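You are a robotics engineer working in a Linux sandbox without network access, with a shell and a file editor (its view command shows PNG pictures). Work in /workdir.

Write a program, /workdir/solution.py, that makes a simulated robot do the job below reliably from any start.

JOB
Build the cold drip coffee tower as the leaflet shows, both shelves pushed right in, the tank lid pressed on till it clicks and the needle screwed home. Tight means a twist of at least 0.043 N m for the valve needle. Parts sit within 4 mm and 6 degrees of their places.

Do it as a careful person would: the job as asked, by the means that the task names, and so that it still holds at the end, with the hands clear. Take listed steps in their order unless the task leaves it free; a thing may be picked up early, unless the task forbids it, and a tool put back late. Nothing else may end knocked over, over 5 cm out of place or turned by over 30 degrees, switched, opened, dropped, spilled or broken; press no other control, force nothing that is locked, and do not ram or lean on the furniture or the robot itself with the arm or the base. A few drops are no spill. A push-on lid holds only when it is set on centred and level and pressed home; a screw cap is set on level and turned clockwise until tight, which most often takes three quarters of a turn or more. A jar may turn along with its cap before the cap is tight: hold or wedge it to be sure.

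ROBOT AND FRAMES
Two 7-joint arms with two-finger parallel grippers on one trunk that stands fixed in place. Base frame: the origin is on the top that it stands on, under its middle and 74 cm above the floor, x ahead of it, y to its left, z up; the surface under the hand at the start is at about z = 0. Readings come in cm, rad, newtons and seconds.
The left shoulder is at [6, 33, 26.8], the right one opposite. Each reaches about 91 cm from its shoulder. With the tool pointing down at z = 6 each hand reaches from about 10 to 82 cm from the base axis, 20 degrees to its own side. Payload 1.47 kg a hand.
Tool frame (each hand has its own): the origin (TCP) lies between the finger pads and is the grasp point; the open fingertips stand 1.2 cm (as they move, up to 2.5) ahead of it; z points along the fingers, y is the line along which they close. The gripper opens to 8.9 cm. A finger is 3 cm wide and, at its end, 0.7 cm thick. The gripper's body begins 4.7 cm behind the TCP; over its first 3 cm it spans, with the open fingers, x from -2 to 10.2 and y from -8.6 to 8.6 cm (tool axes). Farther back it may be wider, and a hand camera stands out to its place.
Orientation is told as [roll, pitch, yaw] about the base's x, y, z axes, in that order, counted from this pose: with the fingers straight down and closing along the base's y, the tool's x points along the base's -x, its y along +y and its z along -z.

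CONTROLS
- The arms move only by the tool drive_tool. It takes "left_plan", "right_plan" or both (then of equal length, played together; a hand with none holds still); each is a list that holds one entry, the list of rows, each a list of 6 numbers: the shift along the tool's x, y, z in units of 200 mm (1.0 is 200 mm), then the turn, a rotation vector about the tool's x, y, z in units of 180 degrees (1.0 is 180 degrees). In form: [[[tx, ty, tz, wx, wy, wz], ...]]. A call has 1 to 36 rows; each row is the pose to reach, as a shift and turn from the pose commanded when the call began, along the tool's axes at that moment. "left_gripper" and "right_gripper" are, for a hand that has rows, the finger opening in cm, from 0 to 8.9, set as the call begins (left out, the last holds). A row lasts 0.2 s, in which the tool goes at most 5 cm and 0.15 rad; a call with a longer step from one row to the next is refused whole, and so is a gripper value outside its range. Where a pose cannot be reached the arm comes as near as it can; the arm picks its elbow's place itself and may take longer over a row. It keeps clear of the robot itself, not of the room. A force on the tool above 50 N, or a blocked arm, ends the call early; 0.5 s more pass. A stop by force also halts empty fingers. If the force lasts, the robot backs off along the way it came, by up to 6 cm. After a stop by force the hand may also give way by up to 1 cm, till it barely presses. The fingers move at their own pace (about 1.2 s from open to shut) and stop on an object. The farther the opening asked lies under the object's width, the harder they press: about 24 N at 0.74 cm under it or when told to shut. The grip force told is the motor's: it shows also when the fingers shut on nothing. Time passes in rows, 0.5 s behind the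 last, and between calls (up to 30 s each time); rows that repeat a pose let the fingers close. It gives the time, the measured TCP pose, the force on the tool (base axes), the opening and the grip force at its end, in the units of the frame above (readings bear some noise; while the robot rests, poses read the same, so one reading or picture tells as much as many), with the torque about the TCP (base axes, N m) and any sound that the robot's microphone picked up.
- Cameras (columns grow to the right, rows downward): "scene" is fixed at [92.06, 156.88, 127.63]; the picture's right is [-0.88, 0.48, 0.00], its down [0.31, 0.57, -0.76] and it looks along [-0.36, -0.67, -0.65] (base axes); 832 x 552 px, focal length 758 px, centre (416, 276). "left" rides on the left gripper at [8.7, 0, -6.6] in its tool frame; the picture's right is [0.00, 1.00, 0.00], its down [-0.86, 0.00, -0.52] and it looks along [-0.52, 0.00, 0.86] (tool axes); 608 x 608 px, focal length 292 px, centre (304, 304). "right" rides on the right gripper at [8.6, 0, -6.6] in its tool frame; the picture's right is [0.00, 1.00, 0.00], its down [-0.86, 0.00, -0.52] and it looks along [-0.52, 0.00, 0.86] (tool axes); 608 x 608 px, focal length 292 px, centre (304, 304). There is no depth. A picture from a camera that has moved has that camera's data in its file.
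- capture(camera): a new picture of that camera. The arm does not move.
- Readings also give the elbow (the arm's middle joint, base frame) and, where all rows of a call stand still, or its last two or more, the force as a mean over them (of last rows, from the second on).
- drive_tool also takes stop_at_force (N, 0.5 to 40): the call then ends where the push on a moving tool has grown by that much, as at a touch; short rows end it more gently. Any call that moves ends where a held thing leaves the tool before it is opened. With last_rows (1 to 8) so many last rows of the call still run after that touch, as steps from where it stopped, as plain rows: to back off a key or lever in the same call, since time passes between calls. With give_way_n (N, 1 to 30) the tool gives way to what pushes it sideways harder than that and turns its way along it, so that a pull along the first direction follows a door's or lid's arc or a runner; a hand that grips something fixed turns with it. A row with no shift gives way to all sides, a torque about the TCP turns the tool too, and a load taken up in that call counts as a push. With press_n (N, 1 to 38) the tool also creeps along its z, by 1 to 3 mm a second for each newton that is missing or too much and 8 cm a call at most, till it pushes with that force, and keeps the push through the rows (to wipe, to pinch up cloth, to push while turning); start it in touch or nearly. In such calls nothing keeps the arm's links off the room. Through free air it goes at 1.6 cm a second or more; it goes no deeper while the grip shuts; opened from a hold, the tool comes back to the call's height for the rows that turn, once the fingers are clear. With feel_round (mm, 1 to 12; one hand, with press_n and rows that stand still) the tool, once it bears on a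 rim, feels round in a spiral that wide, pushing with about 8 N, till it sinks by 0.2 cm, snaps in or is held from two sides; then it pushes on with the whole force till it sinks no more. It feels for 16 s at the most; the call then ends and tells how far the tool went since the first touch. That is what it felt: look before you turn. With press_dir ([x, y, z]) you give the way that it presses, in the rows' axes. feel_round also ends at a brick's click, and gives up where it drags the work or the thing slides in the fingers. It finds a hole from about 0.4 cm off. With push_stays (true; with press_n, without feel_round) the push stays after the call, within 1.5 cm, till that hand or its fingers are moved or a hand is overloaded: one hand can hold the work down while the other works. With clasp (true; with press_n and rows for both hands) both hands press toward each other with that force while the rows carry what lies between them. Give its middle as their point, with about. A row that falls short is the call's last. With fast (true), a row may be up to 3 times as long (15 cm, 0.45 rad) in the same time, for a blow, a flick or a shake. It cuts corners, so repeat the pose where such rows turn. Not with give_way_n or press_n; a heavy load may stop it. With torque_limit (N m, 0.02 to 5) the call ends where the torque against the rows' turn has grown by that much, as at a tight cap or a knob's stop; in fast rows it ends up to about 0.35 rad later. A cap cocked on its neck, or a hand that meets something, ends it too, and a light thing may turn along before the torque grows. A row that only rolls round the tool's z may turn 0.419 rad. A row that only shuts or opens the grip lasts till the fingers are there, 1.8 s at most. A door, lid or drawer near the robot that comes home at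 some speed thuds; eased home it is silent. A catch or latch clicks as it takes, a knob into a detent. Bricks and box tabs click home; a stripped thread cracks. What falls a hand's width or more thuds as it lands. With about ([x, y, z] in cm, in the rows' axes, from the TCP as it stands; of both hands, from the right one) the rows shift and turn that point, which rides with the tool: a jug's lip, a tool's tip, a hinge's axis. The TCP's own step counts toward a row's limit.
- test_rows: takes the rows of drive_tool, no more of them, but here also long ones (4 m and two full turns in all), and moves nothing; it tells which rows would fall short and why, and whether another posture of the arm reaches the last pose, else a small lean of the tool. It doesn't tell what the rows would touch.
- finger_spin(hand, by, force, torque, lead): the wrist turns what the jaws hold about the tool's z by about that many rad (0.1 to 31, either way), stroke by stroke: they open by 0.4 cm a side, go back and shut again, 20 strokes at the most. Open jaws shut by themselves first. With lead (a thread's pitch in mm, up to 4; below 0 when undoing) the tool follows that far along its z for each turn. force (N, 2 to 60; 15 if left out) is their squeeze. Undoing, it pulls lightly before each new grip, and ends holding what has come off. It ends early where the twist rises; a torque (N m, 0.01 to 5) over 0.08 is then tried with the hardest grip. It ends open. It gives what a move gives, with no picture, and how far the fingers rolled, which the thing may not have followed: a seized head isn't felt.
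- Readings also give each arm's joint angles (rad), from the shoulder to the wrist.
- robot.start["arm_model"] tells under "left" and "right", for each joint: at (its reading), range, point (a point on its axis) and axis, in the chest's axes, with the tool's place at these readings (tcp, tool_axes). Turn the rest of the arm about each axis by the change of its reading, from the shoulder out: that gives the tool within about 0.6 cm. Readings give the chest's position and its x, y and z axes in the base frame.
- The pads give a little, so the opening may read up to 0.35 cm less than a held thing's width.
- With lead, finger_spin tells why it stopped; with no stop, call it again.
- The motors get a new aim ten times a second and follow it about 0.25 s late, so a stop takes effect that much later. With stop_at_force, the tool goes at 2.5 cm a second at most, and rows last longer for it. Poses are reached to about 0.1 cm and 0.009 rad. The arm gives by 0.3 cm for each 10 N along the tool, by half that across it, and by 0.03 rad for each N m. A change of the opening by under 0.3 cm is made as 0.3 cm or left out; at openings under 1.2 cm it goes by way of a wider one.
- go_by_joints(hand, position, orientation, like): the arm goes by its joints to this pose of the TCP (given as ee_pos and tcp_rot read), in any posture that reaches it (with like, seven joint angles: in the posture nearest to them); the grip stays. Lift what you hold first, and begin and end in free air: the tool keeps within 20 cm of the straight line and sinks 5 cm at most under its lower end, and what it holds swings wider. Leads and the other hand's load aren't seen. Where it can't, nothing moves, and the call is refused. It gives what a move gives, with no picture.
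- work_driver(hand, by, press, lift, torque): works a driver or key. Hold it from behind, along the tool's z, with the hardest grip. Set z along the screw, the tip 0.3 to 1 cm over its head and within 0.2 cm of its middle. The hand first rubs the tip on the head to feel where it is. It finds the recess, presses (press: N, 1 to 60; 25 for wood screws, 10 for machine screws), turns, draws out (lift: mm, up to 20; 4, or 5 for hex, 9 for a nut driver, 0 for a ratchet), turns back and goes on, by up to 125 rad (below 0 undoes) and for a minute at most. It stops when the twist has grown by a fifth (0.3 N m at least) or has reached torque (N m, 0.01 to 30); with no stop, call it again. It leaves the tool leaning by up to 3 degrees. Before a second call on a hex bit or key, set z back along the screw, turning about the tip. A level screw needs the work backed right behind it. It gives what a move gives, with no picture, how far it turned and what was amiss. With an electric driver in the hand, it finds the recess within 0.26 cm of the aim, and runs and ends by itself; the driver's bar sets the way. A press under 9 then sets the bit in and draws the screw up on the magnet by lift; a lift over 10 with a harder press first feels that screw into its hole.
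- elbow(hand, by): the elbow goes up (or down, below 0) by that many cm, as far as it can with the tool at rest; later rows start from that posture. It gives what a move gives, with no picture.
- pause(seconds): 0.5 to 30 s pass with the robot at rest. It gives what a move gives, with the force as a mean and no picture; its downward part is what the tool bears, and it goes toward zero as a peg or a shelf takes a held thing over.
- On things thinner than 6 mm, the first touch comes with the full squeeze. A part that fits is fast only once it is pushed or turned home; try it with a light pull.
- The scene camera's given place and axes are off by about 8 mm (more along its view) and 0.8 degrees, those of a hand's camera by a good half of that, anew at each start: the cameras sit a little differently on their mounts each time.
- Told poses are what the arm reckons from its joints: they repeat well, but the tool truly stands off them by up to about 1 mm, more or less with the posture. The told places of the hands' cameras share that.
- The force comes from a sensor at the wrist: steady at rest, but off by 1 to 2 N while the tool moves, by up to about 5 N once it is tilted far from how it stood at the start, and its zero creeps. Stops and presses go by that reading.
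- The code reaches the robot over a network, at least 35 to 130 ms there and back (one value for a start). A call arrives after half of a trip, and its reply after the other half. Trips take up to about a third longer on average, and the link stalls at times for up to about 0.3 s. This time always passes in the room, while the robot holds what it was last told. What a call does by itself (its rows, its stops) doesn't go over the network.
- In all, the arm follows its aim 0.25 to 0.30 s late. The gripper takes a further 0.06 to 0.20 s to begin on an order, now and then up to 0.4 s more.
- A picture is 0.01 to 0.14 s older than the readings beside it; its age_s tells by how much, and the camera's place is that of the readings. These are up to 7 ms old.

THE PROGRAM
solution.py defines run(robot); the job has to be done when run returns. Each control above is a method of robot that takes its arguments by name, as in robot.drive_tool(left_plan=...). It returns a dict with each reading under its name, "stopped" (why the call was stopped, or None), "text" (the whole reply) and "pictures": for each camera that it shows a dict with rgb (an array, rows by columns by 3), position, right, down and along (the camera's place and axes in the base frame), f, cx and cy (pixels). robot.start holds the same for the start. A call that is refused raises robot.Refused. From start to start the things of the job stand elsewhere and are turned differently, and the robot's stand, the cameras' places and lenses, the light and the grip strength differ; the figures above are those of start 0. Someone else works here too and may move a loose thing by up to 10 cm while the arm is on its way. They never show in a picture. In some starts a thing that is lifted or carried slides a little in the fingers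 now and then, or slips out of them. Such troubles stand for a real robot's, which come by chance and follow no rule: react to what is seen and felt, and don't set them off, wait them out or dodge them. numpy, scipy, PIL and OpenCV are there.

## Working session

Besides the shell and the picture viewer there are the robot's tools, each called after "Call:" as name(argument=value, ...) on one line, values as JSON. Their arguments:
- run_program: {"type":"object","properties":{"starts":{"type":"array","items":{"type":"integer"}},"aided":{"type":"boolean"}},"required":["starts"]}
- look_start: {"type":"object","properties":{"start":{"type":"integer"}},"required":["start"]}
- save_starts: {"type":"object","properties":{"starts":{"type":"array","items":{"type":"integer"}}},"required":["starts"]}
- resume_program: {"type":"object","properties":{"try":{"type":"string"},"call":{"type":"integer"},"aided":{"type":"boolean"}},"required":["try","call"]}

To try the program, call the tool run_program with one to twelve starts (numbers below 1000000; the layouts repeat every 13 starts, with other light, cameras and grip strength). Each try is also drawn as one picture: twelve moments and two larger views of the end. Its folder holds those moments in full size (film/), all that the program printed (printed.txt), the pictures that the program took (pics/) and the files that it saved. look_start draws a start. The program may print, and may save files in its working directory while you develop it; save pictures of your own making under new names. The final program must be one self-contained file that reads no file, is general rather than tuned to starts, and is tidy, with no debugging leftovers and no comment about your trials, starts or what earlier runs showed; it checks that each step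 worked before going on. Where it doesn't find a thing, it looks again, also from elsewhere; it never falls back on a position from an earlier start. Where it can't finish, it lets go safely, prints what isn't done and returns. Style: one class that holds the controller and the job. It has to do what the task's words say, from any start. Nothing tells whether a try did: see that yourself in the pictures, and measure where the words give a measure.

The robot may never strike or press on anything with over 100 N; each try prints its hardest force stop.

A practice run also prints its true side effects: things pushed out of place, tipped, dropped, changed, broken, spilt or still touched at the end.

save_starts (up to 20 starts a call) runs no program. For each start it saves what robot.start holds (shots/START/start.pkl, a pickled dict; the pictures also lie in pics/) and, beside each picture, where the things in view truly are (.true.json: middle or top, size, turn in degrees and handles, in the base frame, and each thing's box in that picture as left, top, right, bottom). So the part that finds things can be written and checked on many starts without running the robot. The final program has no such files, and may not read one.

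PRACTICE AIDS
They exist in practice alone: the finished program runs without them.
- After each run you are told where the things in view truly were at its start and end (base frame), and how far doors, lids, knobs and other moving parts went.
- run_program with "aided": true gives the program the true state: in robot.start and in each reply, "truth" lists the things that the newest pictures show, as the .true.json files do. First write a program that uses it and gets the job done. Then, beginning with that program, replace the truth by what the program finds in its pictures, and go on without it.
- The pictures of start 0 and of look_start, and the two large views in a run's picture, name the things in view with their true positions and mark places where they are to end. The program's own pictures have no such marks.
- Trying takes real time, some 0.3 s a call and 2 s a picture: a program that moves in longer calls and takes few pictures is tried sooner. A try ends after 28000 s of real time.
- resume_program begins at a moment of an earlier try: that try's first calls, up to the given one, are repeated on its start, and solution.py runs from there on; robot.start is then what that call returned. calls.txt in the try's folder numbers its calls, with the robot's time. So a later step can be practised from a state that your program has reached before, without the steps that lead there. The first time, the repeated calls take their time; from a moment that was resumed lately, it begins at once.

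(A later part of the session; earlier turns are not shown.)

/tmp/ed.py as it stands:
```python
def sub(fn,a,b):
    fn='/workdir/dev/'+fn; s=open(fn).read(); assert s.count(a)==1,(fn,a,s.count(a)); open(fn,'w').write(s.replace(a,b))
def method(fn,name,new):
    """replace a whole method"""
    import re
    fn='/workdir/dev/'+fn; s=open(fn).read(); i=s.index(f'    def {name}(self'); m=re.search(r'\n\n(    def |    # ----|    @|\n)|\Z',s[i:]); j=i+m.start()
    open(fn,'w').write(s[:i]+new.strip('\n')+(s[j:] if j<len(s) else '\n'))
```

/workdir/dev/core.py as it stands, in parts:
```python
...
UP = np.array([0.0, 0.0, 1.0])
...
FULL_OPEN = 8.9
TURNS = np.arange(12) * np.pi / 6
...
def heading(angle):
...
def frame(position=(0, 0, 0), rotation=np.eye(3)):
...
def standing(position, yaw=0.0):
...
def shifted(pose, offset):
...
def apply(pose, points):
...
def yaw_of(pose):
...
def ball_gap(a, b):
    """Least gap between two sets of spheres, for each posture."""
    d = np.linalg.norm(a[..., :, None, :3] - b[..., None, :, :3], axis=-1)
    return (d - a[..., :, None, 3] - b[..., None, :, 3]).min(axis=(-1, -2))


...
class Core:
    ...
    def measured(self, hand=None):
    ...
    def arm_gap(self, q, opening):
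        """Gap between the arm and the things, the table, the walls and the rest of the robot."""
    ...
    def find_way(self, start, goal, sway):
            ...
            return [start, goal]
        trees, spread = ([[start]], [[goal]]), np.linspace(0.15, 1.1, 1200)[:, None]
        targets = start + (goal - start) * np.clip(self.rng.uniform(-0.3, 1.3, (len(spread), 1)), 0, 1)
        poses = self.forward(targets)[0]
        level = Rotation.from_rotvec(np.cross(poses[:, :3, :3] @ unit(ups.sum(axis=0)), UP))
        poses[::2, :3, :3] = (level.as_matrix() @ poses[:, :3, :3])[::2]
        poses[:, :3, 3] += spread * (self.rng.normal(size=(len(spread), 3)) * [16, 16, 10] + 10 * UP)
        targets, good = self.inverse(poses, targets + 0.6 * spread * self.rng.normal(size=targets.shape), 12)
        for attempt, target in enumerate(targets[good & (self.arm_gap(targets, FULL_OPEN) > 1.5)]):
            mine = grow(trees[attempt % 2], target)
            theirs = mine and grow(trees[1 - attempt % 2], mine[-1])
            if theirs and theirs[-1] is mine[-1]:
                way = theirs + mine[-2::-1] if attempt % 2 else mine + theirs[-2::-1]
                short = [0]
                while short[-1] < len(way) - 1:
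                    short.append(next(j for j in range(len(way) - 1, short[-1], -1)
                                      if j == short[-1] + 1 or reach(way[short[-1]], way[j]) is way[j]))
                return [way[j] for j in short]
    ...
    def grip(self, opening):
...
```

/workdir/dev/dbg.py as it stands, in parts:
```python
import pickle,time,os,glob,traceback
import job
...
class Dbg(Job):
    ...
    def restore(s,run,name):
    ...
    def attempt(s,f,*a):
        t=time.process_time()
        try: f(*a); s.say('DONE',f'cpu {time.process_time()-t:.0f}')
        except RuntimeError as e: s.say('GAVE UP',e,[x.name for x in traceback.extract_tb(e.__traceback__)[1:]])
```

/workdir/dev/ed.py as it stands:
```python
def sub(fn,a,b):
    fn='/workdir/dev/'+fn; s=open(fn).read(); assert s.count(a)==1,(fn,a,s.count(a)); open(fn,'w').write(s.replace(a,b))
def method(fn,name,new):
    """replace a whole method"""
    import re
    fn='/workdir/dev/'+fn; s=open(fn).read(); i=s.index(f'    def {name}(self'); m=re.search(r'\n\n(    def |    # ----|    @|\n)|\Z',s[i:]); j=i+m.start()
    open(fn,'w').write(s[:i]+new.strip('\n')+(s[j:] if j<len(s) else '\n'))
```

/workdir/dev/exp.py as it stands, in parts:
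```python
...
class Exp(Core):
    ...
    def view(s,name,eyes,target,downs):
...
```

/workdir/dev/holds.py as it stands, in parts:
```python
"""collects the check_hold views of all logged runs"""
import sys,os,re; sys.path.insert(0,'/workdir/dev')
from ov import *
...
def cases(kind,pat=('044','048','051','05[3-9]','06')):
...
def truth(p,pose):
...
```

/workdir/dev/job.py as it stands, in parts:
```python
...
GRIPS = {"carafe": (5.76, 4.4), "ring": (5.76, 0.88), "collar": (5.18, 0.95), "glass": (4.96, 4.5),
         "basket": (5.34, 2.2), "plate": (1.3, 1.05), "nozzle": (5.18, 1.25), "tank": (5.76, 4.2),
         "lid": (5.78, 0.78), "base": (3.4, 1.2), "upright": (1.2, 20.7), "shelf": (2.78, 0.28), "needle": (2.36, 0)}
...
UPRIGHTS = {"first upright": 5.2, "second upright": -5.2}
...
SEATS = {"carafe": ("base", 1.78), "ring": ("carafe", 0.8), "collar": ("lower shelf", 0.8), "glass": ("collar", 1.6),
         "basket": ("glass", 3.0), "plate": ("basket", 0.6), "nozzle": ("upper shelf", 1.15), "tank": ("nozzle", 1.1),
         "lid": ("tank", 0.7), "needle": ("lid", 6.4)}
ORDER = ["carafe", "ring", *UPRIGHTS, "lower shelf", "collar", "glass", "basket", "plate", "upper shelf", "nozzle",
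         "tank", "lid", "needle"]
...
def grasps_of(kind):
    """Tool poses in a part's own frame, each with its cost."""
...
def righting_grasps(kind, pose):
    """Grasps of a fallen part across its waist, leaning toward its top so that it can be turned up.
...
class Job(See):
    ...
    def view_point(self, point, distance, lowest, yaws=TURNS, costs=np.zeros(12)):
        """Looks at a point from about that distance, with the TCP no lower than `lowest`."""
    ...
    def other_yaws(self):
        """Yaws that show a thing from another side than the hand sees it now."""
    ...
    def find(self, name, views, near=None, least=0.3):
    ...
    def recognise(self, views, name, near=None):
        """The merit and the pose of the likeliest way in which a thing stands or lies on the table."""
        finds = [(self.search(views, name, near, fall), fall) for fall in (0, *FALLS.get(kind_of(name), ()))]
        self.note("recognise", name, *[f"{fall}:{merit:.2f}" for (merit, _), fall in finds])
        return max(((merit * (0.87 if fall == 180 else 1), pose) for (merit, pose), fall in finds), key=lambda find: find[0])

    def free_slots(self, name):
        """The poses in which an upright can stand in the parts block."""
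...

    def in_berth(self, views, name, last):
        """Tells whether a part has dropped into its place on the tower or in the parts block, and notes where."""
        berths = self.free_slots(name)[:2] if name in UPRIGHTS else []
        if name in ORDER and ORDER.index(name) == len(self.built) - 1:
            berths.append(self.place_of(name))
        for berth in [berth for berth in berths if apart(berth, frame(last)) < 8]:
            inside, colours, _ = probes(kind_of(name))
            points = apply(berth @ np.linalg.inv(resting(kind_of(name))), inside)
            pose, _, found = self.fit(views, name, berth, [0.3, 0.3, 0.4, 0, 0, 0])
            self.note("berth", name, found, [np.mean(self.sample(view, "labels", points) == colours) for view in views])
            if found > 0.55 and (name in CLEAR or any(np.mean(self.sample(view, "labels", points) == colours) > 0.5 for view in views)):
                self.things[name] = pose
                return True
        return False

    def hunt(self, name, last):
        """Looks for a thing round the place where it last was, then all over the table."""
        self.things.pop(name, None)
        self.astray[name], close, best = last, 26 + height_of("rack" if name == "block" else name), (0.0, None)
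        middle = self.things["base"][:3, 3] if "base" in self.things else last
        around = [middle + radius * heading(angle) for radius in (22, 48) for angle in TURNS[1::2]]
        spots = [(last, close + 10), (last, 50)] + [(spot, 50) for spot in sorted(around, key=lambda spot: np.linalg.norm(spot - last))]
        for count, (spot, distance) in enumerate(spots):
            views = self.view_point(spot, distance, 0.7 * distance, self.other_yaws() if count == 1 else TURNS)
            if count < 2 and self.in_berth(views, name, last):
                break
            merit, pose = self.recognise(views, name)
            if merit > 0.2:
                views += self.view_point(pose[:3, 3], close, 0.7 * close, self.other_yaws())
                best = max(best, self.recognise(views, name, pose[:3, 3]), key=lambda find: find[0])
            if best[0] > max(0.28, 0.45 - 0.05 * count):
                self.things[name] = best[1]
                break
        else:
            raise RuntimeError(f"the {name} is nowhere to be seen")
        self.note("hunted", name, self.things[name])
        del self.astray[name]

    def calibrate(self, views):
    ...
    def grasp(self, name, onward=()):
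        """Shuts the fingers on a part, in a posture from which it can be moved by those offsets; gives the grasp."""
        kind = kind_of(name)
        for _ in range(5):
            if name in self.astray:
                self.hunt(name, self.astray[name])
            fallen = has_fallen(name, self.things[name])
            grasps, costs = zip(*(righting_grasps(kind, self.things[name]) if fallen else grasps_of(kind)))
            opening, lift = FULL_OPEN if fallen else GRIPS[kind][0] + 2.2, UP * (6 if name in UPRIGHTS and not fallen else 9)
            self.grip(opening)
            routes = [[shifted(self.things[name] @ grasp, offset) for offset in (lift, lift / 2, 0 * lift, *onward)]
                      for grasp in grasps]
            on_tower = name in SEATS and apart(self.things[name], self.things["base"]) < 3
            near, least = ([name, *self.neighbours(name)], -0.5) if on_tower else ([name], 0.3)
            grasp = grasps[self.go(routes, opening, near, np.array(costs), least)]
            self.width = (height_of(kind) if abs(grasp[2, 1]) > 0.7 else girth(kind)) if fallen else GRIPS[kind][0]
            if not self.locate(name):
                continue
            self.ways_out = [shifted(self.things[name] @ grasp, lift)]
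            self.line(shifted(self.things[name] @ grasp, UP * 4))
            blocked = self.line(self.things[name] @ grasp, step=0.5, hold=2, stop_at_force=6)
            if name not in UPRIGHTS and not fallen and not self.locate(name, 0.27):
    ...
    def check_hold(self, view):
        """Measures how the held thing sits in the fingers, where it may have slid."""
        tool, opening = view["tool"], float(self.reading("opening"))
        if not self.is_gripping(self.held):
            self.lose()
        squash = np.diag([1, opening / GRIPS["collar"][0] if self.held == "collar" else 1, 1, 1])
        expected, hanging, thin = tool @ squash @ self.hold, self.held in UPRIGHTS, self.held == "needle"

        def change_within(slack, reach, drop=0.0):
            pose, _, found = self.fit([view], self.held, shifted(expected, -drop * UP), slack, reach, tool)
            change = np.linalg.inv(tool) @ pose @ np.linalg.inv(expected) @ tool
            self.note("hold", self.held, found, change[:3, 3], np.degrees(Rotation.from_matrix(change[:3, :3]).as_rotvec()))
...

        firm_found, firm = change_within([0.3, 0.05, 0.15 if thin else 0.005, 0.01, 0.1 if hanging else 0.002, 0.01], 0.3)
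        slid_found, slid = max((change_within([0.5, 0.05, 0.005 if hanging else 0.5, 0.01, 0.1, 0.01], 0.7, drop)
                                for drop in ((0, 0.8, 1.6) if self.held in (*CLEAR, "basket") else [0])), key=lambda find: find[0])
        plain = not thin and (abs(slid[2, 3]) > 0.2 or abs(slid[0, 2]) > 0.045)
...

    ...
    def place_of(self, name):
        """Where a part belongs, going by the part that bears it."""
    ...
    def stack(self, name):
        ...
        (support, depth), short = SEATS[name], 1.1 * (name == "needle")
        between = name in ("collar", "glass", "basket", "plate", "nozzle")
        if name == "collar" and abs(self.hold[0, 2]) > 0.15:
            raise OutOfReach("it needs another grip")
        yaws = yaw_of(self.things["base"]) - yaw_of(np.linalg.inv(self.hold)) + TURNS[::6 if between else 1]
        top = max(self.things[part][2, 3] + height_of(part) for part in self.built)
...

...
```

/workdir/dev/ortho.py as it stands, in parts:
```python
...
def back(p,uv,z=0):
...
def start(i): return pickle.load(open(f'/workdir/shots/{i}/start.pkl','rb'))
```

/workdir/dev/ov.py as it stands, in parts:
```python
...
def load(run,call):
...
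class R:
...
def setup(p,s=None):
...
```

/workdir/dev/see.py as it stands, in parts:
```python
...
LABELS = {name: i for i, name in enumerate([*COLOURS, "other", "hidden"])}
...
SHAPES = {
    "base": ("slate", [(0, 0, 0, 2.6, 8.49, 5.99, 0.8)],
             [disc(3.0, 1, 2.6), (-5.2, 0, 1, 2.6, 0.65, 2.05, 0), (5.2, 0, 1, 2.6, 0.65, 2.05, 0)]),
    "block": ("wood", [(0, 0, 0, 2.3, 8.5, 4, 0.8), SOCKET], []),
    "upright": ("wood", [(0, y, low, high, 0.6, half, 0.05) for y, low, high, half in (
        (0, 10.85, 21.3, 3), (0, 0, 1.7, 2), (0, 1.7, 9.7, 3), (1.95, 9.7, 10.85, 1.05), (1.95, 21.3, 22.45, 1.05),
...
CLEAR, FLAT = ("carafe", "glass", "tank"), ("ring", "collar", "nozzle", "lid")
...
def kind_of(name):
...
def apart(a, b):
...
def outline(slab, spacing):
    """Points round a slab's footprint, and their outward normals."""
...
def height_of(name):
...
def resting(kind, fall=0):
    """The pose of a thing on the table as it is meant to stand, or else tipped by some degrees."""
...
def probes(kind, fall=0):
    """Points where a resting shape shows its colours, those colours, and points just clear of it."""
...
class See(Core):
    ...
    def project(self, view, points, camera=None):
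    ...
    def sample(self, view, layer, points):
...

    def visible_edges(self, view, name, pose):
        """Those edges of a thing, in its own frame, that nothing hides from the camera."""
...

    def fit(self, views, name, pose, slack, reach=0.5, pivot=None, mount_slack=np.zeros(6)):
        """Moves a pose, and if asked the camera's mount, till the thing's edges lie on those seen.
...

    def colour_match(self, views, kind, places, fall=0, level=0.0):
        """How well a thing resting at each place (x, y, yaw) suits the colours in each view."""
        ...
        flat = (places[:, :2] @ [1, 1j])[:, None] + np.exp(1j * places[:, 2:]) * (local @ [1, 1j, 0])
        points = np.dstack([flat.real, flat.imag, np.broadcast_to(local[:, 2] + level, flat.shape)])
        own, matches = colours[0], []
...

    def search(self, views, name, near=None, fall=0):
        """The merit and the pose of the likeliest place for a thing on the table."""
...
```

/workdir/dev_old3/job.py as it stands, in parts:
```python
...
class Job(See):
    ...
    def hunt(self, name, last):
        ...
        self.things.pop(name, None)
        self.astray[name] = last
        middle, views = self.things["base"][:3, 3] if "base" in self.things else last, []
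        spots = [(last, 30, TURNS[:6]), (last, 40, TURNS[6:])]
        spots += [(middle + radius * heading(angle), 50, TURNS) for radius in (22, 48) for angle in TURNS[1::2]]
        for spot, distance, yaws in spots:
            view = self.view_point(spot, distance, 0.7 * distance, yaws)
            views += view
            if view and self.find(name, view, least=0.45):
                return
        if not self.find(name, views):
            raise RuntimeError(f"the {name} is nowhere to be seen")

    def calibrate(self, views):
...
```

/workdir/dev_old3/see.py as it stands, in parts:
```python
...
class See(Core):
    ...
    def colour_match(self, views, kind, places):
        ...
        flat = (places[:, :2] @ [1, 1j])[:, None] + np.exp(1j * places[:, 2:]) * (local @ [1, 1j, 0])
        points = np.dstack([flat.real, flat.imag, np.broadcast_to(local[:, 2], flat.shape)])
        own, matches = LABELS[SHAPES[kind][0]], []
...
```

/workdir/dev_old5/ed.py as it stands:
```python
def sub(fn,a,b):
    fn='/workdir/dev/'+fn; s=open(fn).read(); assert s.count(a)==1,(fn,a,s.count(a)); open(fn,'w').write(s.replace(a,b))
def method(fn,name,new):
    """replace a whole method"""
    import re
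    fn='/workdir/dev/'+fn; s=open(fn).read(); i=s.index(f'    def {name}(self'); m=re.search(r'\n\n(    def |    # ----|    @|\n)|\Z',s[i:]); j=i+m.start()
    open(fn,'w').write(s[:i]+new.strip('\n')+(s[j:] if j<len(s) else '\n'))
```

```bash
cd /workdir/dev; cat > /tmp/e1.py <<'EOF'
import sys; sys.path.insert(0,'/workdir/dev')
from ed import *
sub('core.py','''    d = np.linalg.norm(a[..., :, None, :3] - b[..., None, :, :3], axis=-1)
    return (d - a[..., :, None, 3] - b[..., None, :, 3]).min(axis=(-1, -2))''','''    a, b = a.astype(np.float32), b.astype(np.float32).swapaxes(-1, -2)
    squares = sum((a[..., k, None] - b[..., None, k, :]) ** 2 for k in range(3))
    return (np.sqrt(squares) - a[..., 3:] - b[..., 3:, :]).min(axis=(-1, -2))''')
sub('core.py','''        for attempt, target in enumerate(targets[good & (self.arm_gap(targets, FULL_OPEN) > 1.5)]):
''','''        for attempt, target in enumerate(q for q in targets[good] if self.arm_gap(q, FULL_OPEN)[0] > 1.5):
''')
sub('job.py','''                                for drop in ((0, 0.8, 1.6) if self.held in (*CLEAR, "basket") else [0])), key=lambda find: find[0])''',
'''                                for drop in drops), key=lambda find: find[0])''')
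sub('job.py','''        slid_found, slid = max(''','''        drops = (0, 0.8, 1.6) if self.held in (*CLEAR, "basket") else (0, 0.7) if self.held in (*FLAT, "plate") else [0]
        slid_found, slid = max(''')
method('job.py','in_berth','''
    def in_berth(self, name, last):
        """Tells whether a part has dropped back into the parts block or onto its place on the tower, and notes where."""
        berths = self.free_slots(name)[:2] if name in UPRIGHTS else []
        if name in ORDER and ORDER.index(name) == len(self.built) - 1:
            berths.append(self.place_of(name))
        berths = [berth for berth in berths if apart(berth, frame(last)) < 8]
        if not berths:
            return False
        height, (inside, colours, _), best = height_of(name), probes(kind_of(name)), 0.55
        outlook = berths[0][:3, 3] + UP * height / 2, 24 + height, berths[0][2, 3] + height + 5
        views = self.view_point(*outlook) + self.view_point(*outlook, self.other_yaws())
        if name in SEATS:
            # It may also stand off centre, on the rim of its seat.
            berths += [shifted(berths[0], off * heading(angle) + UP * SEATS[name][1]) for off in (1, 2.2) for angle in TURNS[::2]]
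        for berth in berths:
            pose, _, found = self.fit(views, name, berth, [0.4, 0.4, 0.3, 0, 0, 0], 0.7)
            points = apply(pose @ np.linalg.inv(resting(kind_of(name))), inside)
            shown = max((np.mean(self.sample(view, "labels", points) == colours) for view in views), default=0)
            self.note("berth", name, found, shown, pose)
            if found > best and (name in CLEAR or shown > 0.5):
                best, self.things[name] = found, pose
        return name in self.things
''')
sub('job.py','''        self.astray[name], close, best = last, 26 + height_of("rack" if name == "block" else name), (0.0, None)
''','''        self.astray[name] = last
        if not self.held:
            self.grip(FULL_OPEN)
        if not self.in_berth(name, last):
            self.things[name] = self.comb_table(name, last)
        self.note("hunted", name, self.things[name])
        del self.astray[name]

    def comb_table(self, name, last):
        """The pose of a thing on the table, sought from ever farther viewpoints."""
        close, best = 26 + height_of("rack" if name == "block" else name), (0.0, None)
''')
sub('job.py','''            if count < 2 and self.in_berth(views, name, last):
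                break
''','')
sub('job.py','''                self.things[name] = best[1]
                break
        else:
            raise RuntimeError(f"the {name} is nowhere to be seen")
        self.note("hunted", name, self.things[name])
        del self.astray[name]
''','''                return best[1]
        raise RuntimeError(f"the {name} is nowhere to be seen")
''')
sub('job.py','''        finds = [(self.search(views''','''        twins = [other for other in self.things if SHAPES[kind_of(other)][0] == SHAPES[kind_of(name)][0]]
        views = [self.blanked(view, twins) for view in views]
        finds = [(self.search(views''')
sub('see.py','''    def visible_edges(self''','''    def blanked(self, view, names):
        """The view with the colours of some known things taken out."""
        labels, camera = view["labels"].copy(), self.camera(view)
        for name in names:
            for slab in SHAPES[kind_of(name)][1]:
                points = apply(self.things[name], np.vstack([outline(slab, 0.1)[0] + z * UP for z in slab[2:4]]))
                if min((points - camera[:3, 3]) @ camera[:3, 2]) > 1:
                    cv2.fillConvexPoly(labels, cv2.convexHull(self.project(view, points).astype(np.int32)), LABELS["hidden"])
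        return {**view, "labels": labels}

    def visible_edges(self''')
sub('see.py','def colour_match(self, views, kind, places, fall=0, level=0.0):','def colour_match(self, views, kind, places, fall=0):')
sub('see.py','local[:, 2] + level, flat.shape','local[:, 2], flat.shape')
sub('job.py','''ORDER = ["carafe"''','''# These go in between the uprights, where the fingers have to close from front and back.
BETWEEN = ("collar", "glass", "basket", "plate", "nozzle")
ORDER = ["carafe"''')
sub('job.py','''        between = name in ("collar", "glass", "basket", "plate", "nozzle")
''','')
sub('job.py','TURNS[::6 if between else 1]','TURNS[::6 if name in BETWEEN else 1]')
sub('job.py','''            grasps, costs = zip(*(righting_grasps(kind, self.things[name]) if fallen else grasps_of(kind)))
''','''            options = righting_grasps(kind, self.things[name]) if fallen else grasps_of(kind)
            on_tower = name in SEATS and apart(self.things[name], self.things["base"]) < 3
            if on_tower and name in BETWEEN and not fallen:
                self.things[name] = standing(self.things[name][:3, 3], yaw_of(self.things["base"]))
                options = [(grasp, cost) for grasp, cost in options if abs(grasp[1, 1]) > 0.99]
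            grasps, costs = zip(*options)
''')
sub('job.py','''                      for grasp in grasps]
            on_tower = name in SEATS and apart(self.things[name], self.things["base"]) < 3
''','''                      for grasp in grasps]
''')
sub('dbg.py',"f'cpu {time.process_time()-t:.0f}')","f'cpu {time.process_time()-t:.0f} MB {resource.getrusage(0).ru_maxrss/1024:.0f}')")
sub('dbg.py',"import pickle,","import resource,pickle,")
EOF
python3 /tmp/e1.py; grep -n "def hunt" -A32 job.py; cat > /tmp/t1.py <<'EOF'
import sys; sys.path.insert(0,'/workdir/dev')
from holds import *
import job,time
class J(Job):
    def note(s,*a): s.notes.append(a)
for kind in ('nozzle','ring','lid','collar','plate'):
    n=0;E=[]
    for run,c in cases(kind):
        p=load(run,c); s=J(R()); s.notes=[]; s,v=setup(p,s); s.is_gripping=lambda n:True
        h0=s.hold.copy()
        try: s.check_hold(v); err=''
        except RuntimeError as e: err=str(e)
        t=truth(p,v['tool']@s.hold); t0=truth(p,v['tool']@h0)
        if t is None: continue
        E.append(t[0])
        if err or np.abs(t[0]).max()>0.22 or np.abs(t0[0]).max()>0.3: print(kind,run,c,'err',t[0],'before',t0[0],'tilt',t[1],err,[f"{a[2]:.2f} z{a[3][2]:.2f}" for a in s.notes])
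    E=np.array(E); print(kind,len(E),'mean',E.mean(0),'sd',E.std(0),flush=True)
EOF
timeout 570 python3 /tmp/t1.py
```

```text
188:    def hunt(self, name, last):
189-        """Looks for a thing round the place where it last was, then all over the table."""
190-        self.things.pop(name, None)
191-        self.astray[name] = last
192-        if not self.held:
193-            self.grip(FULL_OPEN)
194-        if not self.in_berth(name, last):
195-            self.things[name] = self.comb_table(name, last)
196-        self.note("hunted", name, self.things[name])
197-        del self.astray[name]
198-
199-    def comb_table(self, name, last):
200-        """The pose of a thing on the table, sought from ever farther viewpoints."""
201-        close, best = 26 + height_of("rack" if name == "block" else name), (0.0, None)
202-        middle = self.things["base"][:3, 3] if "base" in self.things else last
203-        around = [middle + radius * heading(angle) for radius in (22, 48) for angle in TURNS[1::2]]
204-        spots = [(last, close + 10), (last, 50)] + [(spot, 50) for spot in sorted(around, key=lambda spot: np.linalg.norm(spot - last))]
205-        for count, (spot, distance) in enumerate(spots):
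206-            views = self.view_point(spot, distance, 0.7 * distance, self.other_yaws() if count == 1 else TURNS)
207-            merit, pose = self.recognise(views, name)
208-            if merit > 0.2:
209-                views += self.view_point(pose[:3, 3], close, 0.7 * close, self.other_yaws())
210-                best = max(best, self.recognise(views, name, pose[:3, 3]), key=lambda find: find[0])
211-            if best[0] > max(0.28, 0.45 - 0.05 * count):
212-                return best[1]
213-        raise RuntimeError(f"the {name} is nowhere to be seen")
214-
215-    def calibrate(self, views):
216-        """Measures the base together with the camera's place on the hand."""
217-        for reach in (1.5, 0.5):
218-            self.things["base"], self.mounts[self.hand], found = self.fit(
219-                views, "base", self.things["base"], ON_TABLE, reach, mount_slack=np.repeat([0.5, 0.01], 3))
220-        self.note("calibrated", found, self.things["base"], self.mounts[self.hand][:3, 3])
nozzle 053_start86 322 err [ 0.01 -0.03  0.17] before [ 0.09  0.04 -0.64] tilt 0  ['0.32 z-0.00', '0.38 z0.13', '0.63 z0.82']
nozzle 32 mean [0.01 0.01 0.01] sd [0.03 0.06 0.05]
ring 38 mean [ 0.02 -0.02  0.  ] sd [0.04 0.06 0.03]
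lid 30 mean [ 0.01  0.   -0.  ] sd [0.03 0.04 0.04]
collar 051_start78 202 err [-0.03  0.37  0.33] before [0.02 0.07 0.07] tilt 0  ['0.49 z0.00', '0.59 z0.16', '0.65 z0.29']
collar 053_start87 262 err [-0.01  0.25  0.19] before [-0.04 -0.08 -0.01] tilt 0  ['0.54 z-0.00', '0.61 z0.16', '0.67 z0.24']
collar 37 mean [-0.03  0.    0.02] sd [0.06 0.11 0.07]
plate 32 mean [-0.01  0.02 -0.02] sd [0.05 0.05 0.04]
```

```bash
cd /workdir/dev; python3 - <<'EOF'
from ed import *
sub('job.py','''(0, 0.7) if self.held in (*FLAT, "plate") else [0]''','''[0] if hanging or thin or soft else (0, 0.7)''')
sub('job.py','''        squash = np.diag([1, opening / GRIPS["collar"][0] if self.held == "collar" else 1, 1, 1])
        expected, hanging, thin = tool @ squash @ self.hold, self.held in UPRIGHTS, self.held == "needle"
''','''        hanging, thin, soft = self.held in UPRIGHTS, self.held == "needle", self.held == "collar"
        expected = tool @ np.diag([1, opening / GRIPS["collar"][0] if soft else 1, 1, 1]) @ self.hold
''')
sub('job.py','''[0] if hanging or thin or soft else (0, 0.7)''','''(0, 0.7) if self.held in SEATS and not (thin or soft) else [0]''')
EOF
grep -n "def check_hold" -A22 job.py; cat > /workdir/solution.py <<'EOF'
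import sys
sys.path.insert(0,'/workdir/dev')
from dbg import *
def run(robot):
    st=pickle.load(open('/workdir/shots/8/start.pkl','rb'))
    for k in ('arm_model','chest position','chest axes'): robot.start.setdefault(k,st[k])
    s=Dbg(robot); s.restore('053_start86','nozzle'); s.aims={h:s.measured(h) for h in HANDS}
    s.things.pop('nozzle'); s.astray['nozzle']=s.measured()[:3,3]*[1,1,0]; s.ways_out=[]
    s.attempt(s.rest,'nozzle')
EOF
ls /workdir/shots
```

```text
405:    def check_hold(self, view):
406-        """Measures how the held thing sits in the fingers, where it may have slid."""
407-        tool, opening = view["tool"], float(self.reading("opening"))
408-        if not self.is_gripping(self.held):
409-            self.lose()
410-        hanging, thin, soft = self.held in UPRIGHTS, self.held == "needle", self.held == "collar"
411-        expected = tool @ np.diag([1, opening / GRIPS["collar"][0] if soft else 1, 1, 1]) @ self.hold
412-
413-        def change_within(slack, reach, drop=0.0):
414-            pose, _, found = self.fit([view], self.held, shifted(expected, -drop * UP), slack, reach, tool)
415-            change = np.linalg.inv(tool) @ pose @ np.linalg.inv(expected) @ tool
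416-            self.note("hold", self.held, found, change[:3, 3], np.degrees(Rotation.from_matrix(change[:3, :3]).as_rotvec()))
417-            return found - 0.06 * drop, change
418-
419-        firm_found, firm = change_within([0.3, 0.05, 0.15 if thin else 0.005, 0.01, 0.1 if hanging else 0.002, 0.01], 0.3)
420-        drops = (0, 0.8, 1.6) if self.held in (*CLEAR, "basket") else (0, 0.7) if self.held in SEATS and not (thin or soft) else [0]
421-        slid_found, slid = max((change_within([0.5, 0.05, 0.005 if hanging else 0.5, 0.01, 0.1, 0.01], 0.7, drop)
422-                                for drop in drops), key=lambda find: find[0])
423-        plain = not thin and (abs(slid[2, 3]) > 0.2 or abs(slid[0, 2]) > 0.045)
424-        if max(firm_found, slid_found) < 0.35:
425-            raise RuntimeError("it does not sit in the fingers as it should")
426-        self.hold = (slid if slid_found > firm_found + (0.04 if plain else 0.22) else firm) @ self.hold
427-
0
1
10
1000
11
12
13
14
15
16
17
18
19
2
20
21
22
23
24
25
26
3
32
4
45
5
5004
6
7
8
9
```

Call:
resume_program(try="053_start86", call=324, aided=true)

```text
start 86: the program ran to its end; ended at 1089 s after 266 calls; force stops 0; side effects: none; picture: runs/054_start86/film.png
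truly, at the start (base frame, cm): slate base middle [38.4, 19.3, 1.3], turned 42.0 degrees; slotted upright middle [8.7, 7.5, 12.8], turned 10.0 degrees; slotted shelf middle [44.6, -0.9, 0.5], turned -136.0 degrees; slotted upright middle [14.1, 8.4, 12.8], turned 10.0 degrees; slotted shelf middle [28.1, -10.1, 0.5], turned 118.0 degrees; coffee carafe middle [75.9, 27.0, 3.6], turned 174.0 degrees; funnel ring middle [53.3, 15.1, 0.9], turned 168.0 degrees; rubber collar middle [45.6, 47.3, 0.9], turned 12.0 degrees; brew glass middle [62.7, 17.8, 3.1], turned -140.0 degrees; coffee basket middle [63.3, 38.8, 2.0], turned 169.0 degrees; shower plate middle [72.7, 47.2, 1.2], turned 43.0 degrees; drip nozzle middle [63.3, 54.8, 1.2], turned -154.0 degrees; water tank middle [52.7, 36.8, 3.6], turned -149.0 degrees; tank lid middle [82.2, 39.4, 0.8], turned 154.0 degrees; valve needle middle [36.8, 35.4, 0.8], turned -25.0 degrees; leaflet middle [33.8, 58.3, 13.3], turned 44.0 degrees
truly, at the end (base frame, cm): slate base middle [38.4, 19.3, 1.3], turned 42.0 degrees; slotted upright middle [34.5, 15.8, 13.2], turned 42.0 degrees; slotted shelf middle [39.5, 18.1, 22.7], turned 42.0 degrees; slotted upright middle [42.2, 22.8, 13.2], turned 42.0 degrees; slotted shelf middle [39.5, 18.1, 11.1], turned 42.0 degrees; coffee carafe middle [38.4, 19.2, 4.4], turned 157.0 degrees; funnel ring middle [38.3, 19.3, 8.2], turned -180.0 degrees; rubber collar middle [38.3, 19.3, 11.7], turned -126.0 degrees; brew glass middle [38.3, 19.3, 14.0], turned -128.0 degrees; coffee basket middle [38.4, 19.2, 16.1], turned 150.0 degrees; shower plate middle [38.3, 19.3, 18.7], turned 25.0 degrees; drip nozzle middle [38.4, 19.4, 23.2], turned -112.0 degrees; water tank middle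 [38.4, 19.4, 26.8], turned -142.0 degrees; tank lid middle [38.4, 19.4, 30.6], turned 39.0 degrees; valve needle middle [38.4, 19.4, 28.7], turned -60.0 degrees; leaflet middle [33.8, 58.3, 13.3], turned 44.0 degrees
#574 DONE cpu 28 MB 186
```

```bash
cd /workdir; grep -E "berth|hunted|grip nozzle|TRUE nozzle" runs/054_start86/log.txt | cut -c1-120; cp dev/slip.py solution.py
```

```text
#316 berth nozzle 0.38 0.60 [38.31 19.84 22.05 y0.0 t0.0]
#316 berth nozzle 0.36 0.62 [39.30 19.31 23.13 y0.0 t0.0]
#316 berth nozzle 0.84 1.00 [39.18 20.40 23.01 y0.0 t0.0]
#316 berth nozzle 0.31 0.56 [38.14 20.17 23.13 y0.0 t0.0]
#316 berth nozzle 0.30 0.48 [37.58 19.50 23.19 y0.0 t0.0]
#316 berth nozzle 0.33 0.40 [37.79 18.34 23.16 y0.0 t0.0]
#316 berth nozzle 0.29 0.46 [38.92 18.84 23.16 y0.0 t0.0]
#316 berth nozzle 0.27 0.46 [40.27 19.56 23.15 y0.0 t0.0]
#316 berth nozzle 0.38 0.73 [39.27 21.40 23.04 y0.0 t0.0]
#316 berth nozzle 0.32 0.50 [37.56 21.10 23.14 y0.0 t0.0]
#316 berth nozzle 0.27 0.44 [36.37 19.05 23.05 y0.0 t0.0]
#316 berth nozzle 0.39 0.38 [37.11 17.60 23.15 y0.0 t0.0]
#316 berth nozzle 0.33 0.21 [39.47 17.58 23.24 y0.0 t0.0]
#316 hunted nozzle [39.18 20.40 23.01 y0.0 t0.0]
#316    TRUE nozzle [39.2, 20.4] z[23.2, 25.5] y70.0 t0
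#323 grip nozzle 5.08 27.8 [-0.02 -0.03 -0.02]
#329    TRUE nozzle [42.8, 23.4] z[28.6, 30.9] y-110.0 t0
#340    TRUE nozzle [38.4, 19.3] z[22.1, 24.4] y-111.0 t0
```

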